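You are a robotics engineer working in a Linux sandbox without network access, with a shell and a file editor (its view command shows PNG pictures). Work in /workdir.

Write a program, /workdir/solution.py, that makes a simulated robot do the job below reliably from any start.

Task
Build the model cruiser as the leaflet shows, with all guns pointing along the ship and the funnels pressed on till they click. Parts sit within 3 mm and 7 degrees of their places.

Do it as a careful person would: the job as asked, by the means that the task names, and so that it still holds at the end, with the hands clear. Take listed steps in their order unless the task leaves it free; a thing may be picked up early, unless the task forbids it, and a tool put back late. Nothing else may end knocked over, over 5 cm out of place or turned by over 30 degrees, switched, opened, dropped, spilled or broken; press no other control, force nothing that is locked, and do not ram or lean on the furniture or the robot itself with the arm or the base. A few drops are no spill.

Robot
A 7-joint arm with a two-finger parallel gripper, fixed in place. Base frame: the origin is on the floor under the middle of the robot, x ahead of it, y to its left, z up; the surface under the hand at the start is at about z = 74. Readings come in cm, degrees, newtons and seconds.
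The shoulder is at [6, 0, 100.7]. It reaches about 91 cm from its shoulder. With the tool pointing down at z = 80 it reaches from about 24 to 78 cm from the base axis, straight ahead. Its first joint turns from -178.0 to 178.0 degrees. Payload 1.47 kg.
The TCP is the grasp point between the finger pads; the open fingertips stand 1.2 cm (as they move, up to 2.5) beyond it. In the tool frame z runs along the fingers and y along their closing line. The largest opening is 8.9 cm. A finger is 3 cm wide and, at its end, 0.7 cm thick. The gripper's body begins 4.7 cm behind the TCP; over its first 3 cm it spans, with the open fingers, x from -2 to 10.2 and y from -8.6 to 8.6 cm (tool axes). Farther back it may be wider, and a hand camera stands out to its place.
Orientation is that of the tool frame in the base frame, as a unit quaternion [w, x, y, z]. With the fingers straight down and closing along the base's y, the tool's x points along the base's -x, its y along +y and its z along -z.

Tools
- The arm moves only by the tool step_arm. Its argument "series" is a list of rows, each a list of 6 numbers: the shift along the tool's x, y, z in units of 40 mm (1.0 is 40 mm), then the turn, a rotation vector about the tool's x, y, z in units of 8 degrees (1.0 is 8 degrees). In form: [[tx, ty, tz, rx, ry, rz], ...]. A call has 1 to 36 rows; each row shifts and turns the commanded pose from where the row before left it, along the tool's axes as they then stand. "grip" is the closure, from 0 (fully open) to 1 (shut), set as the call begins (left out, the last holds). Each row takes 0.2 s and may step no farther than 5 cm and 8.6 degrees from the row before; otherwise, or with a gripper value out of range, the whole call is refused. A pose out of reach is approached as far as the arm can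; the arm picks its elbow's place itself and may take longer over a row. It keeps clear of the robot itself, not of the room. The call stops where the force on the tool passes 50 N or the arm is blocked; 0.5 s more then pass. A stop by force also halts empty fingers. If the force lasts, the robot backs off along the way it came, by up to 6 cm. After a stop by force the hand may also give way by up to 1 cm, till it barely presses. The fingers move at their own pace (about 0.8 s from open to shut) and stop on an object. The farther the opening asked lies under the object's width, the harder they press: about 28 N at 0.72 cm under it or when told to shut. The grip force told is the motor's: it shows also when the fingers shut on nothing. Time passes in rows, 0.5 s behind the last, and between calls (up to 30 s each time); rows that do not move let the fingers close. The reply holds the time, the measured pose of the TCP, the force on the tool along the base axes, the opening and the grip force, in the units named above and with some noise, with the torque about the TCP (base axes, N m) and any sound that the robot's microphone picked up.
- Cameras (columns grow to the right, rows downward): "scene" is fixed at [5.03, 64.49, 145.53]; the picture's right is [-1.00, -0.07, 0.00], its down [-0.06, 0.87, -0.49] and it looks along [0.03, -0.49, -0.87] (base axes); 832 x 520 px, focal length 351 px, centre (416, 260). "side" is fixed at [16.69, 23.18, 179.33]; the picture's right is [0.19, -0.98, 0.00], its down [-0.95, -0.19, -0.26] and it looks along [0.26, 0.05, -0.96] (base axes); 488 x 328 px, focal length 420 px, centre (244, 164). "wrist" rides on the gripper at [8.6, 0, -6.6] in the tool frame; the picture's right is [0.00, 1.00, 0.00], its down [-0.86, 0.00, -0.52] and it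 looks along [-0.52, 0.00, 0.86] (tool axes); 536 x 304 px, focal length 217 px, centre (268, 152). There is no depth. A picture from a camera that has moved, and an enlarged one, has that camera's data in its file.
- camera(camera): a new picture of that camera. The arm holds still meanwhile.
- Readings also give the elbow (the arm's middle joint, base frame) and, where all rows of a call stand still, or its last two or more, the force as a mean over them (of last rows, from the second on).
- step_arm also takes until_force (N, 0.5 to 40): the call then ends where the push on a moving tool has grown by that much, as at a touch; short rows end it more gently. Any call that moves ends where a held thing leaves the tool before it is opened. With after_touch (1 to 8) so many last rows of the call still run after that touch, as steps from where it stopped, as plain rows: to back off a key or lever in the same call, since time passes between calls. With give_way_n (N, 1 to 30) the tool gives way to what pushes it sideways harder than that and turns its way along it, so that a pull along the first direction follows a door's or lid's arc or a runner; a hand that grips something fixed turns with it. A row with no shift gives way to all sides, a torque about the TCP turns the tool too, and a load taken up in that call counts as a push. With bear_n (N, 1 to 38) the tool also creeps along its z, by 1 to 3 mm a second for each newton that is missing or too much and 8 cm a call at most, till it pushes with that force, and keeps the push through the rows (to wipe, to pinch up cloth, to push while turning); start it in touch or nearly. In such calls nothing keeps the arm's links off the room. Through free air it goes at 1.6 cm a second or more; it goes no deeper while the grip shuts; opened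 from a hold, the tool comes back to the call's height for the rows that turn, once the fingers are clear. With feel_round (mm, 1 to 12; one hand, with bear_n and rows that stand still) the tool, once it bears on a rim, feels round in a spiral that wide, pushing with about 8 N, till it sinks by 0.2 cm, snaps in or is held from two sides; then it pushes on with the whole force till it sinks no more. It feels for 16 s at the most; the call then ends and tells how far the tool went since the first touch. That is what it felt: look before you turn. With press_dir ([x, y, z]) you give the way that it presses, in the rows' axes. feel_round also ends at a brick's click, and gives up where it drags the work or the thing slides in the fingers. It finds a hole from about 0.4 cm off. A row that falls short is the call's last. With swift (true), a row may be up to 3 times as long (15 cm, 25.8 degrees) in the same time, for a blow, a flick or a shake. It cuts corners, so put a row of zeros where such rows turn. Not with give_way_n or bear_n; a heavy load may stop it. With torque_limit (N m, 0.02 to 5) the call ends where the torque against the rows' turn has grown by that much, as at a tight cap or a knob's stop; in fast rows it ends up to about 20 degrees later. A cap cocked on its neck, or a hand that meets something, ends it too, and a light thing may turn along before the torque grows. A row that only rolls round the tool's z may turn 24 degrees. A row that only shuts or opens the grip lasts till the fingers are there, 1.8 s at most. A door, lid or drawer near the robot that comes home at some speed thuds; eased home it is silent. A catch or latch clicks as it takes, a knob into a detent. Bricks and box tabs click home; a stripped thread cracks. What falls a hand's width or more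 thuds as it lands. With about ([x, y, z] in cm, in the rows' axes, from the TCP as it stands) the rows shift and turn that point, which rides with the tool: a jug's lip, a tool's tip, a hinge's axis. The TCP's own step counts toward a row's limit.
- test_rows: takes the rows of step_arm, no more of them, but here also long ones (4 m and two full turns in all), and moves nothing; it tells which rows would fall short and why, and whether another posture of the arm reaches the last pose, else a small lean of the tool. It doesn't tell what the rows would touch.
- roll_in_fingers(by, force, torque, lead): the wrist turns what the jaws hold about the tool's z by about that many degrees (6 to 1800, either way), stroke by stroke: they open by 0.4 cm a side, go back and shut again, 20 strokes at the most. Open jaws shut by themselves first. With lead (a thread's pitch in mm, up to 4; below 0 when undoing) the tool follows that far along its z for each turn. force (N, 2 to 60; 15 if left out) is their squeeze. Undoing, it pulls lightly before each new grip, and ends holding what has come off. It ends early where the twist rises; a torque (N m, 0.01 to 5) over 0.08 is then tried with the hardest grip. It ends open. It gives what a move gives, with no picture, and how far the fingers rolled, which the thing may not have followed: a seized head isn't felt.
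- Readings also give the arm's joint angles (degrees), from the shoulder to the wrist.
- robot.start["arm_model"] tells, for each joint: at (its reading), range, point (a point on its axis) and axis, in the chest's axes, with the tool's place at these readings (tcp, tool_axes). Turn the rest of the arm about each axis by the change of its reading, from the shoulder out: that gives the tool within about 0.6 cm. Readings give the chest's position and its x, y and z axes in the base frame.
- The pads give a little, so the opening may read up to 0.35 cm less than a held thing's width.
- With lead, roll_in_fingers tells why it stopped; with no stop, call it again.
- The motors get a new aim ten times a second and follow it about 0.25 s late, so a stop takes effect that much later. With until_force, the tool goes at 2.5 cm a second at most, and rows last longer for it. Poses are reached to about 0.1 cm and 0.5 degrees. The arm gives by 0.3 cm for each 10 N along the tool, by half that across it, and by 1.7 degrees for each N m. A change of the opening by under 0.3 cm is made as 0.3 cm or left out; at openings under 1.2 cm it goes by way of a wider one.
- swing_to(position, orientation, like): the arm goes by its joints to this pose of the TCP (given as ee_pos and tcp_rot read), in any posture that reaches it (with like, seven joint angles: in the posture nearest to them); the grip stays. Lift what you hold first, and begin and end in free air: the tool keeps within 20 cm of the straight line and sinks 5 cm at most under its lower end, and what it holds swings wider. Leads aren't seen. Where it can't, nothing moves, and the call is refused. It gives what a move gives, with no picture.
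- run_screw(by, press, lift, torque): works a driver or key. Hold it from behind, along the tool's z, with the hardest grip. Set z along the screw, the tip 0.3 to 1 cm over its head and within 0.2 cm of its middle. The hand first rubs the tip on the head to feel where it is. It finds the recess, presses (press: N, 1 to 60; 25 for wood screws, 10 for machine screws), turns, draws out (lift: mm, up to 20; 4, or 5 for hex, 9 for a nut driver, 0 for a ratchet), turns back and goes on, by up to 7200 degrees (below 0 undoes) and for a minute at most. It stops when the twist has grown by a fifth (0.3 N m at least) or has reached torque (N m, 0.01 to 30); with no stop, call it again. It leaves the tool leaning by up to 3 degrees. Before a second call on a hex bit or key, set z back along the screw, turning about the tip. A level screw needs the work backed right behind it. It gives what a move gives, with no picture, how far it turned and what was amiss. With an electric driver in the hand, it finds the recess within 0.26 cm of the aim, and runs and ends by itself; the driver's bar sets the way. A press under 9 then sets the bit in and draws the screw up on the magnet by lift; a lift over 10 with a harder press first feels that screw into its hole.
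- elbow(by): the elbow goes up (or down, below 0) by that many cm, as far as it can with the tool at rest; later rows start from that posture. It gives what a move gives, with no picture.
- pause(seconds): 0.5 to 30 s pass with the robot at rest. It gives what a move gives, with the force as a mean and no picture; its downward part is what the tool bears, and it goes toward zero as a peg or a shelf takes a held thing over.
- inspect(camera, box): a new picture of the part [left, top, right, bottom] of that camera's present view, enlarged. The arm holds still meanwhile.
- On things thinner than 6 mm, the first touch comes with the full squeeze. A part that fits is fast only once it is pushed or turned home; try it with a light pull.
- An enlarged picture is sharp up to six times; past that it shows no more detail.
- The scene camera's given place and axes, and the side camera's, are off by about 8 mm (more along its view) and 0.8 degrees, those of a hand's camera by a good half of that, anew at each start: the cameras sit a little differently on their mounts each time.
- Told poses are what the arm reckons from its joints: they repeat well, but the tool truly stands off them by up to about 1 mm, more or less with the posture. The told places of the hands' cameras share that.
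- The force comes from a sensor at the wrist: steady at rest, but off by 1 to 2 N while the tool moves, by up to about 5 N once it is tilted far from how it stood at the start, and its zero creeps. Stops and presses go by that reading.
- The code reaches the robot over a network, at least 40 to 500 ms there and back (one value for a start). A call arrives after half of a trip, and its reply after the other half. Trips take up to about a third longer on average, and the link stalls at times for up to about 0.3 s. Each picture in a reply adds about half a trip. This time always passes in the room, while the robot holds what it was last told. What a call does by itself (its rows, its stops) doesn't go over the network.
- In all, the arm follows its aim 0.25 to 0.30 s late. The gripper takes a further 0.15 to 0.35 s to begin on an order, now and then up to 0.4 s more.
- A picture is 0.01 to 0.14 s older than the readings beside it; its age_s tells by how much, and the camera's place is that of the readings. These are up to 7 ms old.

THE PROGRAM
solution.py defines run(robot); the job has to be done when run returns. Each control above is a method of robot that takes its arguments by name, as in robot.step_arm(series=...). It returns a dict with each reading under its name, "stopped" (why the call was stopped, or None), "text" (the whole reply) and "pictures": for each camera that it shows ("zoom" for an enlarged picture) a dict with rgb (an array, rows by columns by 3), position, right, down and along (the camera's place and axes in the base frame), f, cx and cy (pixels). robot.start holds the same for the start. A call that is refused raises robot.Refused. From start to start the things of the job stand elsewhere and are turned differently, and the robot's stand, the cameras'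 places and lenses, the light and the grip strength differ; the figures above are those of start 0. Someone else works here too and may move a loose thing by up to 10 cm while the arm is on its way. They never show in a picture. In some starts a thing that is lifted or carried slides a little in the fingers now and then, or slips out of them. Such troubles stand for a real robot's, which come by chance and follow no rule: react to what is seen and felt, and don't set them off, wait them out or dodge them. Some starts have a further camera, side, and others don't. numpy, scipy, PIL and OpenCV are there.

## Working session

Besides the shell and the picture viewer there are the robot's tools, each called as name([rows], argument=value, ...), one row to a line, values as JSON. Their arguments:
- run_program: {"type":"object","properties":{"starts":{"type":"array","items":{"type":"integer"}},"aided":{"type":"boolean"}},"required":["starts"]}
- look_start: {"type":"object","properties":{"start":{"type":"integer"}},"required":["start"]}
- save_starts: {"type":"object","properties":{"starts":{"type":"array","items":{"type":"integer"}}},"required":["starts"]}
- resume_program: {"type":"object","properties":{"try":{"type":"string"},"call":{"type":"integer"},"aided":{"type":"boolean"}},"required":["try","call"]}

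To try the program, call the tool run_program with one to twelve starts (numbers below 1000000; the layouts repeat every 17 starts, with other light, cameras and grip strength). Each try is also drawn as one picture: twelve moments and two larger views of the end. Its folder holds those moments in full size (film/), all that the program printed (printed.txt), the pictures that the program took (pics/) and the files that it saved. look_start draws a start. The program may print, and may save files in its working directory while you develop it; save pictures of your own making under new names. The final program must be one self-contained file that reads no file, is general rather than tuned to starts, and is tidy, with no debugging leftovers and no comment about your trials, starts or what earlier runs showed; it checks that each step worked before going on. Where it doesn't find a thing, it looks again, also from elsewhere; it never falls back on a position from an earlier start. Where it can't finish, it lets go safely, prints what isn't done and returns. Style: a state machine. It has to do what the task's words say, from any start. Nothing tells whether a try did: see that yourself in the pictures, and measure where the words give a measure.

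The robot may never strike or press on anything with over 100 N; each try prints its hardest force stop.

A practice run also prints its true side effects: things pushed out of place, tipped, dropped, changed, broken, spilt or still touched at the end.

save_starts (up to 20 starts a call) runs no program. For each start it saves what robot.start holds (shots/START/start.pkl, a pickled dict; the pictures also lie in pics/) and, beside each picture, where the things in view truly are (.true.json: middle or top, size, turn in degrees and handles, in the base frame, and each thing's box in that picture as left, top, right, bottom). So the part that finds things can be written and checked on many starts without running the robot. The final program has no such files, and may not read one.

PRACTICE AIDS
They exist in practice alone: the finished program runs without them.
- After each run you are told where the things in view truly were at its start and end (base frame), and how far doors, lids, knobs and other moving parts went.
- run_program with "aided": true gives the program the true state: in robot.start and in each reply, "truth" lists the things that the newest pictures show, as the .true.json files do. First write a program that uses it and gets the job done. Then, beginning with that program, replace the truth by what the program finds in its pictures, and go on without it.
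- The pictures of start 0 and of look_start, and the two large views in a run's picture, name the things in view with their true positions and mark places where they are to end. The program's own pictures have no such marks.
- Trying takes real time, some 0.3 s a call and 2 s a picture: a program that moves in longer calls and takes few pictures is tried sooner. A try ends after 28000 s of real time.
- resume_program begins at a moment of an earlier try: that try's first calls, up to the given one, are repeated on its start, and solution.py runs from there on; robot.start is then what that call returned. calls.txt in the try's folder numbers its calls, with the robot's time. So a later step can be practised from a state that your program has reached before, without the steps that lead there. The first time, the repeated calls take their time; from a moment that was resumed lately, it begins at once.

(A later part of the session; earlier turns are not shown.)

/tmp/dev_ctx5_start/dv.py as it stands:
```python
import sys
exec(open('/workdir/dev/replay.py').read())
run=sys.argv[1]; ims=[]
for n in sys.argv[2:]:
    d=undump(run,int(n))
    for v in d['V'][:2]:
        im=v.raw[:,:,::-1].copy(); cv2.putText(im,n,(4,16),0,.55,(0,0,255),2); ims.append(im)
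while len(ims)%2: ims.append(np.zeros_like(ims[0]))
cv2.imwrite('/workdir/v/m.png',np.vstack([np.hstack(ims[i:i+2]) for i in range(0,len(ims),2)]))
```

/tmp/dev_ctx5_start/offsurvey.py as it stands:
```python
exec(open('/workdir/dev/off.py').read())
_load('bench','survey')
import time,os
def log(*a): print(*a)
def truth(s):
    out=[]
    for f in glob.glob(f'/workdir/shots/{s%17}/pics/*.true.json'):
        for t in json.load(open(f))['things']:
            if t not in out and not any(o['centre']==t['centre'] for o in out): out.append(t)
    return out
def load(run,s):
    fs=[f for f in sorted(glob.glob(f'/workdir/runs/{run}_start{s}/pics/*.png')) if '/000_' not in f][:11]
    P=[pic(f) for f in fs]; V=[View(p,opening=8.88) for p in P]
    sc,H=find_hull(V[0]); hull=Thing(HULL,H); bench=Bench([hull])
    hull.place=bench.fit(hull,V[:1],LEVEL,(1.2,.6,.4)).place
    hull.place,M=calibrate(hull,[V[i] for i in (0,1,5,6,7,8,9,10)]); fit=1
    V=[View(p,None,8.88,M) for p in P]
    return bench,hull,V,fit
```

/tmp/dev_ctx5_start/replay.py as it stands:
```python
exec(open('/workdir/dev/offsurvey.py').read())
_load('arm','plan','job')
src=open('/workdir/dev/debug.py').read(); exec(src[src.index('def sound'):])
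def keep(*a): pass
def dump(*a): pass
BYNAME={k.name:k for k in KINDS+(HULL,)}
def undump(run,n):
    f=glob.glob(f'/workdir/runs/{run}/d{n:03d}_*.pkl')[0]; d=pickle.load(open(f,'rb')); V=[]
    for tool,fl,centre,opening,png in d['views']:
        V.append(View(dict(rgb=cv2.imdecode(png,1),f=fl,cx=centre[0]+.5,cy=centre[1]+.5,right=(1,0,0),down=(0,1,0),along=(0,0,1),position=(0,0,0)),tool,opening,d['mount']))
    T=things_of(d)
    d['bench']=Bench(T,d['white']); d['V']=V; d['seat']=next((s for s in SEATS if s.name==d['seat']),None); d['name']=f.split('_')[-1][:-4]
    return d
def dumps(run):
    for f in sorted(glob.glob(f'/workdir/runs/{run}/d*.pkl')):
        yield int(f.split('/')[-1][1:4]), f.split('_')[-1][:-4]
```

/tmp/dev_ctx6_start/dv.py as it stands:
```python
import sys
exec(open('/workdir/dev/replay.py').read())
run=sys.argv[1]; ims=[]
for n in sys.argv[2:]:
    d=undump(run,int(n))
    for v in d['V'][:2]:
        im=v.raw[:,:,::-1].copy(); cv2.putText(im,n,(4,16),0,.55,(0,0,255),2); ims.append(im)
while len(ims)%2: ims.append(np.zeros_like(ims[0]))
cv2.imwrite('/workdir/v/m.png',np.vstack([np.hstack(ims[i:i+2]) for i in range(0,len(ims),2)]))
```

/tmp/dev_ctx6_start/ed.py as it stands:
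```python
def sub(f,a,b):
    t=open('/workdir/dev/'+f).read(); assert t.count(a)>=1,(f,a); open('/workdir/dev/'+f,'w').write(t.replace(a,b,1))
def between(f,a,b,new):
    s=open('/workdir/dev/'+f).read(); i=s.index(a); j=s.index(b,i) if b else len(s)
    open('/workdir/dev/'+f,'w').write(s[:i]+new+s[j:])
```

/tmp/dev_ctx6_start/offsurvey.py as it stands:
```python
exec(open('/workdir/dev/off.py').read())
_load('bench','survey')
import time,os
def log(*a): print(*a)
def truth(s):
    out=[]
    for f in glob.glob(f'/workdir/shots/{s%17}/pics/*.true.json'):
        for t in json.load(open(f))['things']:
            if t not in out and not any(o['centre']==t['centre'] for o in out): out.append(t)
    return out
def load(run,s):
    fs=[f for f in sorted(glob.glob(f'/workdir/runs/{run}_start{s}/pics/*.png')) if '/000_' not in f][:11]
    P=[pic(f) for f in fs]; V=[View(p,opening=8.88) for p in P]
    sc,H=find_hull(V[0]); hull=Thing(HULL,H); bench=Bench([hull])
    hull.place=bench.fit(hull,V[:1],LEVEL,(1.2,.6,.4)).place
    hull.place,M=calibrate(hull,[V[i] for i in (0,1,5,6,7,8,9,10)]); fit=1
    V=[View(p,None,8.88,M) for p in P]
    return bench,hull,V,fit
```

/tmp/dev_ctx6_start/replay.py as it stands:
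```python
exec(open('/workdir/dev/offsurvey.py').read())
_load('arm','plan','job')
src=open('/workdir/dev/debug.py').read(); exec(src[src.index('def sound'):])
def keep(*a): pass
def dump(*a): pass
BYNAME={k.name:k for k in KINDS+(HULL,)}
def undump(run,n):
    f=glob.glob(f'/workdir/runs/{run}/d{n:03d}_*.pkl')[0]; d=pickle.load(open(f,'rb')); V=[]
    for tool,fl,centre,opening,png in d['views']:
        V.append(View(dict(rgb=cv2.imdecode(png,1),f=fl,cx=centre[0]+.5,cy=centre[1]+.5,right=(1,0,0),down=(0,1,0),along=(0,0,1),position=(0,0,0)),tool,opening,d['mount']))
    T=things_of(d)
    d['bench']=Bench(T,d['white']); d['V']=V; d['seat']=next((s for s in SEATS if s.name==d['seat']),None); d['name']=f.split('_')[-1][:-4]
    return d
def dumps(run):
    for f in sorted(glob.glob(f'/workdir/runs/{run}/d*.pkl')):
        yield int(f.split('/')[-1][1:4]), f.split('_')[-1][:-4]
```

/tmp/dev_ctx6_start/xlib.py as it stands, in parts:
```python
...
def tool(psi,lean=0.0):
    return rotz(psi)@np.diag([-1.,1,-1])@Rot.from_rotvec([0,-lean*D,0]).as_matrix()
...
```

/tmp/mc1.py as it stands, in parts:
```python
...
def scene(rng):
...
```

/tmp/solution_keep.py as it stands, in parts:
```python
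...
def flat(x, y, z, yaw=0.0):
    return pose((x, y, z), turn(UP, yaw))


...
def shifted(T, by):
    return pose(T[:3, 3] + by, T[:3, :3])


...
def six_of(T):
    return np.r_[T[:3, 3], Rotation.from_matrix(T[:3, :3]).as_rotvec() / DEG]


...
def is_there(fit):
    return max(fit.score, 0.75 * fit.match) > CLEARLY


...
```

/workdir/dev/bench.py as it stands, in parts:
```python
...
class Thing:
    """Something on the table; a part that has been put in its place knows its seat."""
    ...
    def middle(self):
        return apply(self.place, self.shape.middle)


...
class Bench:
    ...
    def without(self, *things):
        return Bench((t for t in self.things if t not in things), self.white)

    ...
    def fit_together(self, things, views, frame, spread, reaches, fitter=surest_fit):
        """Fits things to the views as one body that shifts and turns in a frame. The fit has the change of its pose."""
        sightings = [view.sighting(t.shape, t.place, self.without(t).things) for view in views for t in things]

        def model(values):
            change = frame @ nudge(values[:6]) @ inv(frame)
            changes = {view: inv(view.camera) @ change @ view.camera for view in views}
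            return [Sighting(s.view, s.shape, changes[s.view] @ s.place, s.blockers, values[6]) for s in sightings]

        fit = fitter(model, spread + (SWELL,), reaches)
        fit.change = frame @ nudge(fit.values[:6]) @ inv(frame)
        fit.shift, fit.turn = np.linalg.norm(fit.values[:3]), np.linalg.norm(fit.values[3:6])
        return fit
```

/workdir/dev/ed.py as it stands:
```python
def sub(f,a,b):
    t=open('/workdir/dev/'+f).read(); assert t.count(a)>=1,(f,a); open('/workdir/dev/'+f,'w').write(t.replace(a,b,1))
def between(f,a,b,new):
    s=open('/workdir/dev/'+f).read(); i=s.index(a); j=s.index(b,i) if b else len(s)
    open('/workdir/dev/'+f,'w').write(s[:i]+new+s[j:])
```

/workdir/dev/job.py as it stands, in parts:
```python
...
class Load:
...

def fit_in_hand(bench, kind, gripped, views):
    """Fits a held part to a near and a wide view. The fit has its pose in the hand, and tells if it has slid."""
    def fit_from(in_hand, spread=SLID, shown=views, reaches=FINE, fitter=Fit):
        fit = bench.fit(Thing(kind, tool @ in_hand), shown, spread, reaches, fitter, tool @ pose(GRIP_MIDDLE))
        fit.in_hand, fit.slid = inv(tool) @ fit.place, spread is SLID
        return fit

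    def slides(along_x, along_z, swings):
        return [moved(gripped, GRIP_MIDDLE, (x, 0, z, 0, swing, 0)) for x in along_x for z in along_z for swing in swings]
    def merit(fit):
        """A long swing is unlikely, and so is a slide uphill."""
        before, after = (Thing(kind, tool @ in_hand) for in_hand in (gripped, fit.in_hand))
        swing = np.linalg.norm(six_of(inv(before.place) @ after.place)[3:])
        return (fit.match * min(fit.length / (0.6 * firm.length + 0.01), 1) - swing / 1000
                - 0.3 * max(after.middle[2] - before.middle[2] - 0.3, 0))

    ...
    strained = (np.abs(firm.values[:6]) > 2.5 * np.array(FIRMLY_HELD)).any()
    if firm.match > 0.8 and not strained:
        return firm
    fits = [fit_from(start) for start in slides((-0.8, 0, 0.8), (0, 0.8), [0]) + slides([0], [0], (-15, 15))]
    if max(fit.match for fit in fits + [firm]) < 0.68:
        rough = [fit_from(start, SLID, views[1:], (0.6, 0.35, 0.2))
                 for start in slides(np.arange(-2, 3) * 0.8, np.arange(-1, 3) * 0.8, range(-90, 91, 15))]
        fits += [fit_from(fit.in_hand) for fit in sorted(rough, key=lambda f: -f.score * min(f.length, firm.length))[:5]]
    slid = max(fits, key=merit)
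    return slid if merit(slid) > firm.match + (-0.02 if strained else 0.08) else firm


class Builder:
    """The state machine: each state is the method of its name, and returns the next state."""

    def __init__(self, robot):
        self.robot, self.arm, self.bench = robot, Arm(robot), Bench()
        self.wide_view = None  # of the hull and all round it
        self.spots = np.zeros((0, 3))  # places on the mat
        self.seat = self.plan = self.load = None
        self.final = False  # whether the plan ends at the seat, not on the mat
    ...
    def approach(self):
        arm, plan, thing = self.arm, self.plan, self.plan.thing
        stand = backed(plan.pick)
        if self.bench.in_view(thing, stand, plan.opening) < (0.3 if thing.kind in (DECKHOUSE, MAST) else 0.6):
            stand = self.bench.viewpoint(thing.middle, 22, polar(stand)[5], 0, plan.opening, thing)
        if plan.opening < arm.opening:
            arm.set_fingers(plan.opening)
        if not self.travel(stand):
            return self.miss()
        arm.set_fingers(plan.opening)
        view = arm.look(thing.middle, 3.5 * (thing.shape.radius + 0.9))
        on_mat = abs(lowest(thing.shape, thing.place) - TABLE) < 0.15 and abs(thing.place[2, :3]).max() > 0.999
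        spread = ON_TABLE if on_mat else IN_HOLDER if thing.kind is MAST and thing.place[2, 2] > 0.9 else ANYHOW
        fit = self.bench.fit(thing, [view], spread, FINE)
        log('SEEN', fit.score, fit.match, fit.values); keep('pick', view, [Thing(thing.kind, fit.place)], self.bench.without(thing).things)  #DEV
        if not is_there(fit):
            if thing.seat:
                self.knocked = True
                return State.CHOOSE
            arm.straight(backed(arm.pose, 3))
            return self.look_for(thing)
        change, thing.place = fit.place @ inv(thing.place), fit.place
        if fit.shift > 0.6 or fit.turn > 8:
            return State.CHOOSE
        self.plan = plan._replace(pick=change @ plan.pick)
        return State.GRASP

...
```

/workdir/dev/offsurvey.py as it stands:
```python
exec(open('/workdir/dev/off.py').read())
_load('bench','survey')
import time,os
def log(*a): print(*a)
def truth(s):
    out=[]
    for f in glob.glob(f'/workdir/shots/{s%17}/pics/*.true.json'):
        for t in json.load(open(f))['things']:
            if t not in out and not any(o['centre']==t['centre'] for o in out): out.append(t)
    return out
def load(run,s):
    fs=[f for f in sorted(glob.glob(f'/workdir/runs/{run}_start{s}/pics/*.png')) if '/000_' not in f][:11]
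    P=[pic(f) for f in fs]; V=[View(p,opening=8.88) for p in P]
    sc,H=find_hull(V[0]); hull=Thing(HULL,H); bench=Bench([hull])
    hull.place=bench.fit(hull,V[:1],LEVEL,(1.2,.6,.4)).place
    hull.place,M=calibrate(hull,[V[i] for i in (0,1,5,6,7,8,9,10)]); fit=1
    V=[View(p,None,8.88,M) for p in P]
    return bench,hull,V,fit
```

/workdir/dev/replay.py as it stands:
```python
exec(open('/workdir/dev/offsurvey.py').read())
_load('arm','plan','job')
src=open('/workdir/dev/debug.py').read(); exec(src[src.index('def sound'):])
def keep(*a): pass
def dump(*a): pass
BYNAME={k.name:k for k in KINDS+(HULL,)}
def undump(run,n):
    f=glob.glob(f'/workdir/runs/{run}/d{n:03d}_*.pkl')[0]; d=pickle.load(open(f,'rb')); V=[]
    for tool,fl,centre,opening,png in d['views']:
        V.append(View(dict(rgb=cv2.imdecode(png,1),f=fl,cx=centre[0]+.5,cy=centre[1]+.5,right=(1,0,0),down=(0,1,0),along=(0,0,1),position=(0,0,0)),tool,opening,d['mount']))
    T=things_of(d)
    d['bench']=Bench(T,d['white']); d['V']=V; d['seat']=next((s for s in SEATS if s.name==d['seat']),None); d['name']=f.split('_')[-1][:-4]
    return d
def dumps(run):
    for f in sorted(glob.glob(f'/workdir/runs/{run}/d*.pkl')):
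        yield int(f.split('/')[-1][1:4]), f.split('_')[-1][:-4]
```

```bash
cd /workdir; cat > /tmp/t20.py <<'E'
exec(open('/workdir/dev/replay.py').read())
def log(*a): pass
for run,n in [('021_start1',25),('021_start26',33),('021_start26',39),('021_start26',46),('025_start29',14),('025_start29',15),('025_start30',13),('025_start30',19),('025_start30',35),('025_start32',28)]:
    d=undump(run,n); L=d['load']; kind=BYNAME[L['kind']]; g=L.get('gripped',L['in_hand']); t0=time.time()
    f=fit_in_hand(d['bench'],kind,g,d['V']); print(run,n,kind.name,f.slid,round(f.match,2),six_of(shifted(f.in_hand,-GRIP_MIDDLE)@inv(shifted(g,-GRIP_MIDDLE))),'%.1fs'%(time.time()-t0))
E
python3 /tmp/t20.py; grep -h HELD runs/025*/log.txt | awk '{k=$3; if($4=="turret"||$4=="tub"){k=k" "$4; v=$5}else v=$4; a[k]=a[k]" "v} END{for(k in a) print k, a[k]}' | python3 -c "
import sys,re,numpy as np
for l in sys.stdin:
    v=np.array([float(x) for x in re.findall(r'\d\.\d+',l)]); print(l[:12],len(v),np.sort(v)[:6],np.median(v))"
```

```text
021_start1 25 bridge True 0.85 [-0.193 -0.004  0.375  0.05   3.371 -0.251] 0.6s
021_start26 33 wheelhouse True 0.89 [-0.094  0.052  0.325  0.212 -0.097 -0.576] 0.3s
021_start26 39 funnel False 0.22 [ 0.134  0.004 -0.015  0.018  0.292  0.111] 4.9s
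021_start26 46 funnel True 0.91 [-0.386  0.006  0.227 -0.015  0.262  0.452] 0.5s
025_start29 14 lifeboat False 0.72 [ 0.017  0.018  0.056  0.168 -1.446 -0.037] 0.4s
025_start29 15 lifeboat False 0.66 [ 0.04   0.015  0.046  0.055 -1.101  0.001] 3.7s
025_start30 13 lifeboat True 0.77 [-0.566 -0.059  0.063  0.166 -3.038  0.027] 0.4s
025_start30 19 twin turret True 0.82 [-0.016 -0.066  0.263 -0.228 -1.463  0.021] 0.6s
025_start30 35 funnel True 0.79 [ 0.002 -0.047  0.264 -0.037  1.655 -0.971] 0.5s
025_start32 28 bridge True 0.82 [ 0.04  -0.004  0.437  0.023 -0.324 -0.039] 0.5s
funnel  0.86 47 [0.601 0.7   0.72  0.721 0.721 0.733] 0.823
lookout tub  25 [0.697 0.716 0.719 0.722 0.731 0.74 ] 0.776
lifeboat  0. 31 [0.679 0.692 0.7   0.722 0.727 0.745] 0.777
deckhouse  0 14 [0.762 0.79  0.801 0.802 0.826 0.828] 0.831
twin turret  27 [0.581 0.599 0.674 0.68  0.69  0.692] 0.772
mast  0.707  28 [0.617 0.661 0.675 0.675 0.707 0.713] 0.7865
bridge  0.83 12 [0.757 0.776 0.792 0.811 0.815 0.817] 0.819
wheelhouse   15 [0.685 0.699 0.806 0.808 0.816 0.82 ] 0.845
small turret 69 [0.439 0.457 0.463 0.651 0.651 0.653] 0.734
```

```bash
cd /workdir; grep -H -B1 "HELD small turret 0.4" runs/025*/log.txt | cut -c1-160; cat > /tmp/t21.py <<'E'
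exec(open('/workdir/dev/replay.py').read())
src=open('/workdir/dev/job.py').read(); src=src[src.index('def fit_in_hand'):src.index('class Builder')].replace("    slid = max(fits, key=merit)","    for f in sorted(fits,key=lambda f:-f.match)[:5]: print(round(f.match,2),round(f.length,1),round(firm.length,1),round(merit(f),2),six_of(inv(gripped)@f.in_hand),Thing(kind,tool@f.in_hand).middle-Thing(kind,tool@gripped).middle)\n    slid = max(fits, key=merit)"); exec(src)
for run,n in [('021_start26',39),('025_start29',15)]:
    d=undump(run,n); L=d['load']; kind=BYNAME[L['kind']]; g=L.get('gripped',L['in_hand'])
    f=fit_in_hand(d['bench'],kind,g,d['V'])
E
python3 /tmp/t21.py
```

```text
runs/025_start27/log.txt-  27.1    dump 13
runs/025_start27/log.txt:  30.5 HELD small turret 0.463 [-0.02  0.01 -0.01  0.13  1.47  2.77  0.  ]
--
runs/025_start27/log.txt-  30.8    dump 14
runs/025_start27/log.txt:  34.3 HELD small turret 0.439 [-0.01  0.05 -0.03 -0.07  0.79  1.29 -0.01]
--
runs/025_start27/log.txt-  34.4    dump 15
runs/025_start27/log.txt:  38.1 HELD small turret 0.457 [-0.04  0.05  0.02 -0.43  0.73  3.64  0.  ]
0.78 43.2 30.9 0.28 [  4.864   0.036   4.011   0.054 -82.227   0.914] [-1.558  1.539  1.676]
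0.78 43.2 30.9 0.28 [  4.864   0.036   4.011   0.062 -82.229   0.914] [-1.558  1.538  1.676]
0.77 43.2 30.9 0.28 [  4.864   0.036   4.01    0.057 -82.228   0.914] [-1.558  1.538  1.675]
0.77 43.2 30.9 0.28 [  4.864   0.036   4.012   0.096 -82.226   0.872] [-1.558  1.538  1.677]
0.77 43.2 30.9 0.28 [  4.864   0.036   4.01    0.006 -82.224   0.98 ] [-1.558  1.538  1.675]
0.79 17.6 37.6 -0.15 [   1.516   -0.02     3.579    0.385 -124.626    1.423] [-0.573  0.614  2.424]
0.75 22.5 37.6 -0.02 [   1.628   -0.014    3.542    2.343 -118.079    4.212] [-0.599  0.684  2.463]
0.66 22.4 37.6 0.02 [   1.387   -0.027    3.077    1.804 -113.311    1.599] [-0.424  0.491  2.047]
0.66 37.8 37.6 0.66 [-0.122 -0.014 -0.18   0.015  1.663  0.036] [ 0.078 -0.057 -0.183]
0.65 37.8 37.6 0.65 [-0.036 -0.014 -0.097  0.03   1.362  0.005] [ 0.022 -0.001 -0.098]
```

```bash
cd /workdir; python3 - <<'E'
exec(open('/workdir/dev/ed.py').read())
sub('job.py','- 0.3 * max(after.middle[2] - before.middle[2] - 0.3, 0))','- 0.15 * (after.middle[2] > before.middle[2] + 0.5))')
E
python3 dev/dv.py 025_start27 12 13 14 15; grep -E "PLAN|HELD|DOWN|CHECK|STATE (RETH|CHOOSE)" runs/025_start27/log.txt | sed -n 20,42p | cut -c1-170
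```

```text
  25.9 HELD small turret 0.678 [ 0.02 -0.03 -0.01 -0.21  0.8   0.58 -0.  ]
  26.1 DOWN 0.026 [-0.3 -0.4  0.4] True 
  26.1 STATE CHECK aft small turret, port 128
  26.5 CHECK aft small turret, port True 0.811 [ 0.01  0.02 -0.02  0.08  0.31  0.03 -0.  ] [0.02 0.33]
  26.5 STATE CHOOSE aft small turret, port 131
  26.5 PLAN small turret cost 5.7 w 2.1/3.8 lean 30 30 str 63.3 58.3 tw 16 -91 tilt 0.0 pad [-1.6  0.   2.8] at [81.23 29.76 74.8 ] True
  26.9 STATE CHOOSE aft small turret, starboard 140
  26.9 PLAN small turret cost 2.3 w 1.9/3.6 lean 7 8 str 63.2 62.9 tw -25 -96 tilt 0.0 pad [-0.5 -0.   3. ] at [73.26 27.56 74.8 ] True
  30.5 HELD small turret 0.463 [-0.02  0.01 -0.01  0.13  1.47  2.77  0.  ]
  34.3 HELD small turret 0.439 [-0.01  0.05 -0.03 -0.07  0.79  1.29 -0.01]
  34.3 STATE RETHINK aft small turret, starboard 158
  38.1 HELD small turret 0.457 [-0.04  0.05  0.02 -0.43  0.73  3.64  0.  ]
  38.1 DOWN -0.045 [-0.8 -1.3  4.1] False 
  38.1 STATE CHOOSE aft small turret, starboard 167
  38.1 PLAN small turret cost 1.3 w 1.9/3.6 lean 0 0 str 39.2 62.8 tw 57 88 tilt 0.0 pad [0.  0.  2.8] at [32.3  39.39 74.81] True
  38.7 STATE CHOOSE aft small turret, starboard 176
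  38.7 PLAN small turret cost 1.3 w 1.9/3.6 lean 0 0 str 39.2 62.8 tw 80 88 tilt 0.0 pad [0.  0.  2.8] at [32.18 39.   74.81] True
  42.5 HELD small turret 0.656 [-0.03 -0.03  0.02 -0.15  0.33  0.15 -0.01]
  46.1 HELD small turret 0.651 [ 0.02 -0.03 -0.02  0.2   0.61  0.18 -0.01]
  46.3 DOWN 0.069 [ 0.1 -1.4  0.5] True 
  46.3 STATE CHECK aft small turret, starboard 196
  46.7 CHECK aft small turret, starboard True 0.741 [ 0.03  0.01  0.06  0.51 -0.45  0.09 -0.  ] [0.07 0.69]
  46.7 STATE CHOOSE aft small turret, starboard 199
```

View /workdir/v/m.png

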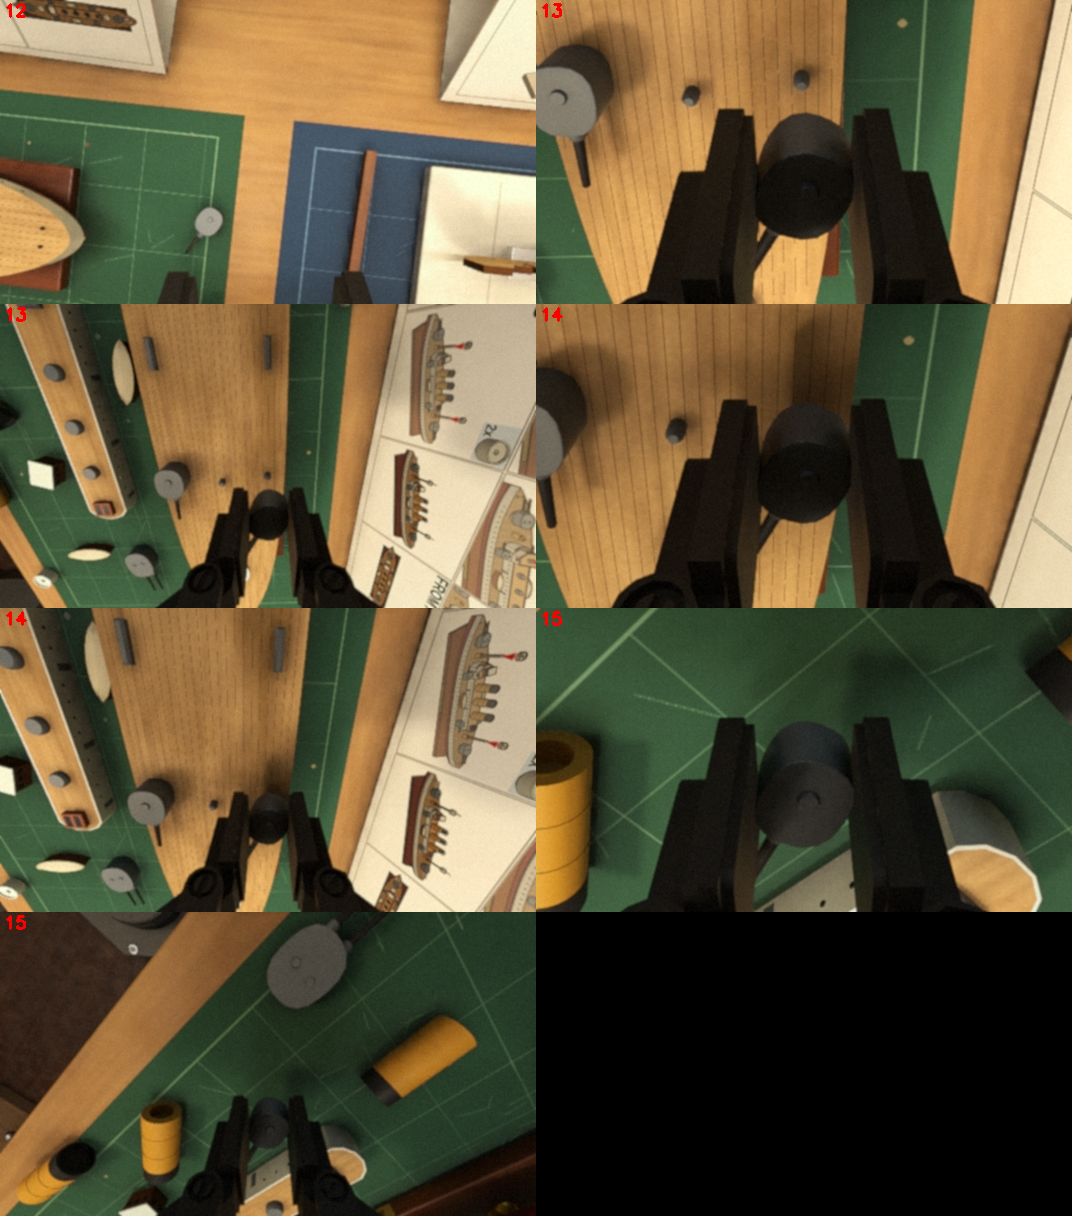

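```bash
cd /workdir; grep -E "SEEN|kept|SEARCH|cand|GRIP" runs/025_start27/log.txt | awk '$1>26.4 && $1<40' | cut -c1-150; dev/ks 025_start27 3 13-18
```

```text
  26.5    kept 13
  26.6 SEEN 0.005 0.01 [ 0.04  0.05 -0.   -0.    0.    2.17 -0.  ]
  26.6    kept 14
  26.6 STATE SEARCH aft small turret, starboard 137
  26.9   cand small turret 0.636 [73.26 27.56 74.8 ] [-0.  0.  1.]
  26.9   cand small turret 0.627 [74.74 29.05 74.8 ] [ 0. -0.  1.]
  26.9   cand small turret 0.123 [73.09 25.25 74.81] [0. 0. 1.]
  26.9   cand small turret 0.112 [77.09 29.23 74.81] [ 0. -0.  1.]
  26.9 SEARCHED []
  27.0 SEEN 0.452 0.453 [ 0.04 -0.05 -0.02  0.01  0.01 -3.7  -0.  ]
  27.0    kept 15
  27.0 GRIP 2.08 1.9 18.4 [ 0.15 -0.08  0.06]
  30.8    kept 16
  38.2 SEEN 0.393 0.402 [ -0.11  -0.14   0.01   0.02   0.06 -11.07   0.01]
  38.2    kept 17
  38.2 STATE SEARCH aft small turret, starboard 173
  38.7   cand small turret 0.776 [32.18 39.   74.81] [0. 0. 1.]
  38.7   cand small turret 0.643 [30.32 39.98 74.81] [-0. -0.  1.]
  38.7   cand small turret 0.185 [21.96 34.3  74.8 ] [0. 0. 1.]
  38.7   cand small turret 0.155 [23.54 32.7  74.8 ] [-0. -0.  1.]
  38.7 SEARCHED []
  38.8 SEEN 0.729 0.741 [ 0.01  0.07  0.02 -0.02  0.05 -0.13  0.  ]
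  38.8    kept 18
  38.8 GRIP 1.87 1.9 15.5 [ 0.07 -0.01  0.09]
```

View /workdir/v/m.png

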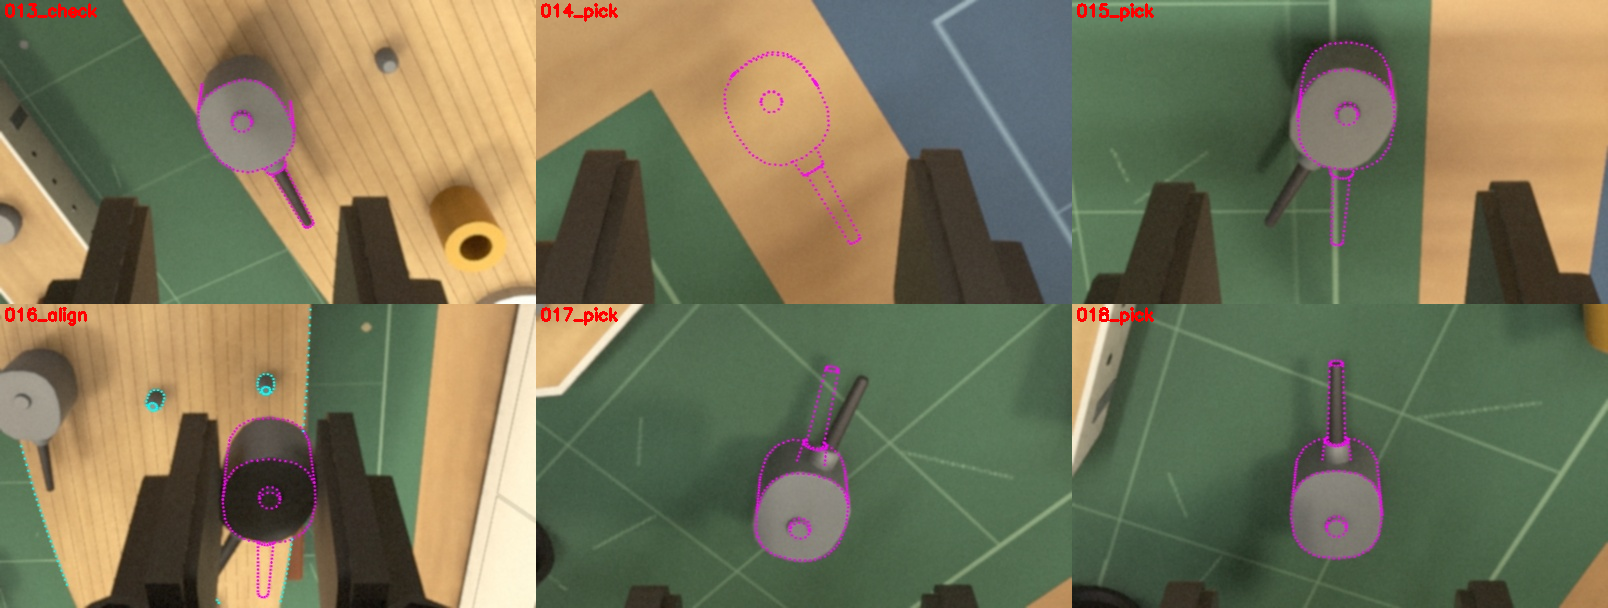

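```bash
cd /workdir; python3 - <<'E'
exec(open('/workdir/dev/ed.py').read())
sub('job.py','''        fit = self.bench.fit(thing, [view], spread, FINE)
''','''        fit, scene = self.bench.fit(thing, [view], spread, FINE), self.bench.without(thing)
        if is_there(fit) and fit.score < 0.7 and thing.kind.folds == 1:  # it may point another way than it seemed to
            turned = [Thing(thing.kind, fit.place @ flat(0, 0, 0, yaw)) for yaw in range(12, 360, 12)]
            fit = max([fit] + [scene.fit(t, [view], spread, FINE, Fit) for t in turned], key=lambda f: f.score)
''')
sub('job.py','''        change, thing.place = fit.place @ inv(thing.place), fit.place
        if fit.shift > 0.6 or fit.turn > 8:
''','''        change, shift = fit.place @ inv(thing.place), Thing(thing.kind, fit.place).middle - thing.middle
        thing.place = fit.place
        if np.linalg.norm(shift) > 0.6 or np.linalg.norm(six_of(change)[3:]) > 8:
''')
sub('bench.py','''        fit.shift, fit.turn = np.linalg.norm(fit.values[:3]), np.linalg.norm(fit.values[3:6])
''','')
E
grep -n "\.shift\b[^(]\|\.turn\b" dev/*.py | head; dev/b; python3 -c "import ast;ast.parse(open('/workdir/solution.py').read())"
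```

```text
2125 ../solution.py
```

run_program(starts=[45,50,48,46])

```text
start 45: the program ran to its end; ended at 1048 s after 568 calls; force stops 0; side effects: none; picture: runs/027_start45/film.png
truly, at the start (base frame, cm): cruiser hull middle [47.8, 52.4, 78.3], turned -45.0 degrees; small turret middle [29.8, 36.3, 74.7], turned 53.0 degrees; small turret middle [26.0, 60.7, 74.7], turned -52.0 degrees; small turret middle [52.4, 9.8, 74.7], turned -126.0 degrees; small turret middle [54.2, 32.7, 74.7], turned -19.0 degrees; twin turret middle [37.3, 74.9, 74.8], turned -43.0 degrees; lifeboat middle [37.8, 32.4, 74.7], turned 22.0 degrees; twin turret middle [75.7, 31.7, 74.8], turned 47.0 degrees; lifeboat middle [19.6, 45.4, 74.7], turned -16.0 degrees; deckhouse middle [39.9, 42.1, 75.4], turned -54.0 degrees; bridge middle [17.4, 53.2, 75.0], turned -67.0 degrees; wheelhouse middle [29.2, 77.3, 74.9], turned 153.0 degrees; mast middle [53.9, 19.9, 80.5], turned -58.0 degrees; lookout tub middle [44.5, 21.2, 74.6], turned 143.0 degrees; mast middle [58.0, 22.5, 80.5], turned -58.0 degrees; lookout tub middle [21.2, 68.5, 74.6], turned 150.0 degrees
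truly, at the end (base frame, cm): cruiser hull middle [47.8, 52.4, 78.3], turned -45.0 degrees; small turret middle [43.7, 61.1, 81.7], turned -46.0 degrees; small turret middle [51.8, 43.6, 81.7], turned 135.0 degrees; small turret middle [39.1, 56.5, 81.7], turned -45.0 degrees; small turret middle [56.5, 48.3, 81.7], turned 135.0 degrees; twin turret middle [34.2, 66.0, 82.2], turned -45.0 degrees; lifeboat middle [50.2, 54.8, 81.7], turned 135.0 degrees; twin turret middle [61.4, 38.8, 82.2], turned 135.0 degrees; lifeboat middle [45.4, 50.0, 81.7], turned -45.0 degrees; deckhouse middle [47.8, 52.4, 82.4], turned -45.0 degrees; bridge middle [41.6, 58.6, 84.2], turned -45.0 degrees; wheelhouse middle [41.7, 58.5, 85.7], turned 135.0 degrees; mast middle [57.0, 43.1, 87.1], turned -89.0 degrees; lookout tub middle [57.0, 43.2, 89.8], turned 53.0 degrees; mast middle [38.5, 61.6, 87.1], turned 30.0 degrees; lookout tub middle [38.5, 61.7, 89.8], turned -165.0 degrees
The cruiser is built.

start 50: the program ran to its end; ended at 797 s after 414 calls; force stops 0; side effects: none; picture: runs/027_start50/film.png
truly, at the start (base frame, cm): cruiser hull middle [47.8, 52.4, 78.3], turned -45.0 degrees; small turret middle [28.1, 46.8, 74.7], turned 47.0 degrees; small turret middle [15.3, 49.3, 74.7], turned -98.0 degrees; small turret middle [53.3, 15.5, 74.7], turned -62.0 degrees; small turret middle [45.8, 21.1, 74.7], turned 107.0 degrees; twin turret middle [25.4, 57.5, 74.8], turned 28.0 degrees; lifeboat middle [47.1, 66.5, 74.7], turned -85.0 degrees; twin turret middle [76.0, 34.2, 74.8], turned -55.0 degrees; lifeboat middle [30.6, 32.9, 74.7], turned 53.0 degrees; deckhouse middle [38.7, 45.8, 75.4], turned -43.0 degrees; bridge middle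 [29.9, 40.5, 75.0], turned -158.0 degrees; wheelhouse middle [26.2, 35.5, 74.9], turned 84.0 degrees; mast middle [52.1, 24.3, 80.5], turned -38.0 degrees; lookout tub middle [69.0, 20.0, 74.6], turned -154.0 degrees; mast middle [55.0, 28.1, 80.5], turned -38.0 degrees; lookout tub middle [17.4, 57.6, 74.6], turned 49.0 degrees
truly, at the end (base frame, cm): cruiser hull middle [47.8, 52.4, 78.3], turned -45.0 degrees; small turret middle [56.5, 48.3, 81.7], turned 135.0 degrees; small turret middle [51.8, 43.6, 81.8], turned 135.0 degrees; small turret middle [39.0, 56.3, 81.8], turned -44.0 degrees; small turret middle [43.7, 61.1, 81.7], turned -46.0 degrees; twin turret middle [34.1, 66.0, 82.2], turned -45.0 degrees; lifeboat middle [45.4, 50.0, 81.7], turned -45.0 degrees; twin turret middle [61.4, 38.7, 82.2], turned 135.0 degrees; lifeboat middle [50.2, 54.7, 81.7], turned -46.0 degrees; deckhouse middle [47.2, 52.1, 82.9], turned -45.0 degrees; bridge middle [29.9, 40.5, 75.0], turned -158.0 degrees; wheelhouse middle [26.2, 35.5, 74.9], turned 84.0 degrees; mast middle [57.1, 43.1, 87.1], turned 45.0 degrees; lookout tub middle [38.5, 61.7, 89.8], turned 179.0 degrees; mast middle [38.5, 61.7, 87.1], turned 150.0 degrees; lookout tub middle [57.0, 43.1, 89.8], turned -44.0 degrees
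Not done: deckhouse; bridge; wheelhouse; fore funnel; middle funnel; aft funnel

start 48: the program ran to its end; ended at 1072 s after 543 calls; force stops 0; side effects: none; picture: runs/027_start48/film.png
truly, at the start (base frame, cm): cruiser hull middle [51.3, 48.8, 78.3], turned -45.0 degrees; small turret middle [12.4, 53.2, 74.7], turned 100.0 degrees; small turret middle [16.8, 49.6, 74.7], turned 42.0 degrees; small turret middle [60.3, 8.5, 74.7], turned -107.0 degrees; small turret middle [74.8, 18.8, 74.7], turned -98.0 degrees; twin turret middle [24.5, 59.6, 74.8], turned -22.0 degrees; lifeboat middle [34.1, 28.1, 74.7], turned 142.0 degrees; twin turret middle [55.7, 14.9, 74.8], turned 65.0 degrees; lifeboat middle [51.4, 27.9, 74.7], turned 107.0 degrees; deckhouse middle [41.9, 40.6, 75.4], turned -55.0 degrees; bridge middle [39.3, 73.8, 75.0], turned -118.0 degrees; wheelhouse middle [41.9, 30.9, 74.9], turned -141.0 degrees; mast middle [63.3, 18.3, 80.5], turned -55.0 degrees; lookout tub middle [53.7, 58.8, 74.6], turned 137.0 degrees; mast middle [67.2, 21.1, 80.5], turned -55.0 degrees; lookout tub middle [30.1, 40.5, 74.6], turned 79.0 degrees
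truly, at the end (base frame, cm): cruiser hull middle [51.3, 48.8, 78.3], turned -45.0 degrees; small turret middle [42.6, 52.9, 81.7], turned -45.0 degrees; small turret middle [47.2, 57.6, 81.7], turned -46.0 degrees; small turret middle [55.4, 40.1, 81.7], turned 135.0 degrees; small turret middle [60.1, 44.7, 81.7], turned 135.0 degrees; twin turret middle [64.9, 35.2, 82.2], turned 135.0 degrees; lifeboat middle [53.7, 51.2, 81.7], turned 135.0 degrees; twin turret middle [37.7, 62.5, 82.2], turned -45.0 degrees; lifeboat middle [48.9, 46.4, 81.7], turned 135.0 degrees; deckhouse middle [51.3, 48.8, 82.4], turned -45.0 degrees; bridge middle [45.1, 55.0, 84.2], turned -45.0 degrees; wheelhouse middle [45.2, 54.9, 85.7], turned 136.0 degrees; mast middle [60.5, 39.6, 87.1], turned -135.0 degrees; lookout tub middle [42.1, 58.2, 89.8], turned 0.0 degrees; mast middle [42.0, 58.1, 87.1], turned -30.0 degrees; lookout tub middle [60.5, 39.6, 89.8], turned -112.0 degrees
The cruiser is built.

start 46: the program ran to its end; ended at 984 s after 515 calls; force stops 0; side effects: none; picture: runs/027_start46/film.png
truly, at the start (base frame, cm): cruiser hull middle [54.8, 38.2, 78.3], turned -45.0 degrees; small turret middle [30.6, 50.8, 74.7], turned 133.0 degrees; small turret middle [29.2, 38.9, 74.7], turned 15.0 degrees; small turret middle [80.0, 18.9, 74.7], turned -152.0 degrees; small turret middle [54.5, 10.9, 74.7], turned 132.0 degrees; twin turret middle [46.8, 58.8, 74.8], turned -50.0 degrees; lifeboat middle [56.4, 17.8, 74.7], turned 99.0 degrees; twin turret middle [63.2, 14.4, 74.8], turned 52.0 degrees; lifeboat middle [60.9, -1.6, 74.7], turned 171.0 degrees; deckhouse middle [46.1, 32.1, 75.4], turned 131.0 degrees; bridge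 middle [20.6, 44.2, 75.0], turned -77.0 degrees; wheelhouse middle [44.5, 15.6, 74.9], turned 107.0 degrees; mast middle [65.4, 5.7, 80.5], turned -41.0 degrees; lookout tub middle [52.6, 5.2, 74.6], turned 63.0 degrees; mast middle [68.5, 9.3, 80.5], turned -41.0 degrees; lookout tub middle [18.3, 36.4, 74.6], turned -164.0 degrees
truly, at the end (base frame, cm): cruiser hull middle [54.8, 38.2, 78.3], turned -45.0 degrees; small turret middle [46.1, 42.3, 81.7], turned -45.0 degrees; small turret middle [58.9, 29.5, 81.7], turned 135.0 degrees; small turret middle [63.6, 34.2, 81.7], turned 135.0 degrees; small turret middle [50.7, 47.0, 81.7], turned -45.0 degrees; twin turret middle [68.4, 24.6, 82.2], turned 135.0 degrees; lifeboat middle [57.2, 40.6, 81.7], turned -45.0 degrees; twin turret middle [41.2, 51.9, 82.2], turned -45.0 degrees; lifeboat middle [52.5, 35.8, 81.7], turned -45.0 degrees; deckhouse middle [54.8, 38.3, 82.4], turned -45.0 degrees; bridge middle [48.6, 44.5, 84.2], turned -45.0 degrees; wheelhouse middle [48.7, 44.4, 85.7], turned 135.0 degrees; mast middle [45.5, 47.5, 87.1], turned -135.0 degrees; lookout tub middle [45.5, 47.5, 89.8], turned 16.0 degrees; mast middle [64.1, 29.0, 87.1], turned -90.0 degrees; lookout tub middle [64.1, 29.1, 89.8], turned 59.0 degrees
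The cruiser is built.
```

```bash
cd /workdir; dev/lg 027 'DROPPED|NO|SLID|WRONG|GIVEN|MISSED|SEARCHED|FOUND|GONE|REFUSED|PLAN.*False|FETCH'; grep -n "STATE CHOOSE deckhouse" -A400 runs/027_start50/log.txt | grep -v "    \. \|kept\|cand" | cut -c1-170 | head -60
```

```text
=== /workdir/runs/027_start45
SEARCHED ['mast']
SEARCHED []
FETCH twin turret 9.828 None True
PLAN twin turret cost 9.1 w 7.1/8.8 lean 30 30 str 63.5 43.5 tw 36 -130 tilt 0.0 pad [-1.8  1.6  2.5] at [37.27 74.8  74.92] False
PLAN funnel cost 6.3 w 2.4/4.1 lean 0 0 str 44.8 42.0 tw -12 39 tilt 90.0 pad [-3.7 -0.   2.4] at [50.15 26.37 75.16] False
PLAN funnel cost 6.0 w 2.4/4.1 lean 0 0 str 49.7 42.3 tw -9 -54 tilt 90.0 pad [-2.9  0.   2.4] at [27.14 52.98 75.22] False
=== /workdir/runs/027_start46
FETCH funnel None None True
PLAN funnel cost 0.7 w 5.5/7.2 lean 7 7 str 60.3 41.9 tw -10 -127 tilt 89.9 pad [ 0.3 -2.7  1.5] at [62.93 43.35 75.19] False
SEARCHED []
PLAN deckhouse cost 8.2 w 5.9/7.6 lean 0 0 str 44.0 40.0 tw 1 88 tilt 0.0 pad [0.  3.3 4.3] at [46.16 32.1  75.43] False
=== /workdir/runs/027_start48
FETCH bridge 4.205 None True
PLAN bridge cost 3.5 w 5.2/6.9 lean 23 23 str 63.9 40.3 tw 6 126 tilt 0.0 pad [-0.5  0.   3. ] at [39.29 73.83 75.03] False
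FETCH lookout tub 1.482 None True
PLAN lookout tub cost 1.5 w 2.1/3.8 lean 15 15 str 62.5 48.7 tw 8 98 tilt 0.0 pad [-1.2 -0.   2.9] at [53.78 58.8  74.6 ] False
MISSED [ 0.03 -0.01  0.07]
GONE twin turret [24.58 59.66 75.  ]
SEARCHED []
=== /workdir/runs/027_start50
FETCH lifeboat None None True
PLAN lifeboat cost 8.2 w 4.5/6.2 lean 18 18 str 63.9 47.1 tw 26 -124 tilt 0.0 pad [-0.8 -0.   2.8] at [47.04 66.49 74.68] False
SEARCHED []
SEARCHED []
PLAN twin turret cost 7.1 w 7.1/8.8 lean 23 22 str 61.3 44.5 tw -13 -115 tilt 0.0 pad [-0.6  1.6  2.5] at [75.94 34.32 74.92] False
DROPPED deckhouse CARRY [47.7  52.41 86.95] 
SEARCHED []
GIVEN UP deckhouse
616:  57.2 STATE CHOOSE deckhouse 291
617-  57.2 STATE INSPECT deckhouse 291
620-  57.2    dump 29
621-  57.5 SHIP 0.735 [-0.01 -0.08  0.12  0.08 -0.22 -0.29  0.  ]
622-  57.5 BASE 0.832 [ 0.01 -0.01  0.01  0.03  0.01 -0.04 -0.  ]
623-  57.6 CHECK fore small turret, port True 0.747 [-0.06 -0.05 -0.01 -0.89  0.2  -0.1  -0.  ] [0.08 0.91]
625-  57.8 SHIP 0.731 [ 0.02 -0.09  0.13  0.07 -0.17 -0.26  0.  ]
626-  57.8 BASE 0.83 [ 0.01 -0.01  0.    0.03  0.02 -0.03 -0.  ]
627-  57.9 CHECK fore small turret, starboard True 0.774 [ 0.01  0.06  0.01  0.85 -0.34  0.21 -0.01] [0.06 0.94]
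629-  58.1 SHIP 0.737 [ 0.04 -0.07  0.13  0.02 -0.25 -0.32 -0.  ]
630-  58.2 BASE 0.836 [ 0.02 -0.01  0.01  0.02 -0.   -0.05 -0.  ]
631-  58.2 CHECK fore twin turret True 0.767 [-0.01 -0.01 -0.01  0.79  0.17  0.42 -0.01] [0.03 0.92]
635-  58.3    dump 30
636-  58.6 SHIP 0.787 [ 0.04  0.15  0.03 -0.02  0.    0.18  0.01]
637-  58.7 BASE 0.894 [-0.   -0.01  0.01  0.04 -0.04  0.01 -0.  ]
638-  58.7 CHECK port lifeboat True 0.844 [ 0.02  0.03  0.01  0.03 -0.06 -0.29  0.  ] [0.03 0.29]
640-  59.0 SHIP 0.793 [-0.    0.    0.03 -0.02  0.02  0.01  0.01]
641-  59.1 BASE 0.911 [-0.   -0.01  0.01  0.01 -0.01  0.01 -0.  ]
642-  59.1 CHECK starboard lifeboat True 0.898 [ 0.   -0.02  0.    0.76 -0.26 -0.78  0.01] [0.02 1.11]
646-  59.2    dump 31
647-  59.5 SHIP 0.814 [ 0.1  -0.04  0.04  0.02 -0.05  0.04  0.  ]
648-  59.5 BASE 0.938 [-0.    0.    0.01  0.02 -0.02  0.02 -0.01]
649-  59.6 CHECK aft small turret, port True 0.726 [-0.02 -0.    0.    0.31  0.06  0.16 -0.  ] [0.02 0.35]
651-  59.9 SHIP 0.814 [ 0.09 -0.03  0.05  0.01 -0.04  0.04  0.  ]
652-  60.0 BASE 0.938 [-0.    0.01  0.01  0.    0.    0.02 -0.01]
653-  60.0 CHECK aft small turret, starboard True 0.765 [ 0.03  0.   -0.01  0.24  0.27 -0.43  0.  ] [0.04 0.56]
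655-  60.3 SHIP 0.814 [ 0.1  -0.03  0.04  0.03 -0.03  0.04  0.  ]
656-  60.4 BASE 0.938 [ 0.    0.01  0.01  0.04  0.02  0.03 -0.01]
657-  60.4 CHECK aft twin turret True 0.759 [-0.01 -0.01 -0.05 -0.23  0.19  0.1   0.01] [0.06 0.32]
659:  60.4 STATE CHOOSE deckhouse 300
660-  67.6 GIVEN UP deckhouse
661:  67.6 STATE CHOOSE deckhouse 300
662-  69.1 PLAN mast cost 0.5 w 0.7/2.4 lean 7 7 str 51.4 60.5 tw 134 -30 tilt 0.0 pad [-0.9 -0.   8.7] at [54.98 28.07 80.44] True
663-  69.1 STATE APPROACH fore mast 300
668-  69.2 SEEN 0.732 0.84 [ 0.09 -0.01 -0.   -0.02  0.14  0.   -0.  ]
670-  69.2 STATE GRASP fore mast 305
674-  69.2 GRIP 0.68 0.69 27.5 [0.01 0.01 0.08]
676-  69.2 STATE CARRY fore mast 309
678-  69.3 STATE ALIGN fore mast 310
680-  69.3    dump 32
681-  69.8 HELD mast 0.733 [ 0.03 -0.    0.02 -0.06  0.47 -0.06 -0.  ]
682-  70.4 SHIP 0.719 [ 0.    0.01  0.   -0.05 -0.    0.14  0.01]
683-  70.5 BASE 0.745 [-0.   -0.01 -0.02 -0.07 -0.08 -0.02  0.  ]
685-  70.5 ERROR 0.23 [-0.02 -0.23  3.45 -0.71 -0.36 -0.23]
687-  70.5 STATE ALIGN fore mast 314
689-  70.6    dump 33
690-  71.0 HELD mast 0.709 [ 0.02 -0.    0.02 -0.06  0.52 -0.11  0.  ]
691-  71.6 SHIP 0.704 [ 0.02 -0.03 -0.03 -0.06 -0.15  0.14  0.01]
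692-  71.7 BASE 0.709 [-0.01 -0.02 -0.03 -0.1  -0.03  0.01  0.01]
694-  71.7 ERROR 0.037 [ 0.01  0.04  0.14  0.33 -0.06 -0.26]
695-  71.7 LEFT [0.03 0.03]
696-  71.7 STATE LOWER fore mast 317
698-  71.7 DOWN 0.001 [0.4 0.  0.8] True 
699-  71.7 STATE RELEASE fore mast 318
704-  71.7 STATE CHECK fore mast 322
706-  71.7    dump 34
707-  72.6 SHIP 0.743 [ 0.    0.    0.03 -0.09  0.01  0.19 -0.01]
708-  72.7 BASE 0.818 [ 0.01  0.04  0.05 -0.06  0.03 -0.09 -0.01]
709-  72.8 CHECK fore mast True 0.825 [-0.01 -0.   -0.03 -0.77  0.04  0.02 -0.01] [0.03 0.78]
711-  72.8 STATE CHOOSE fore mast 325
```

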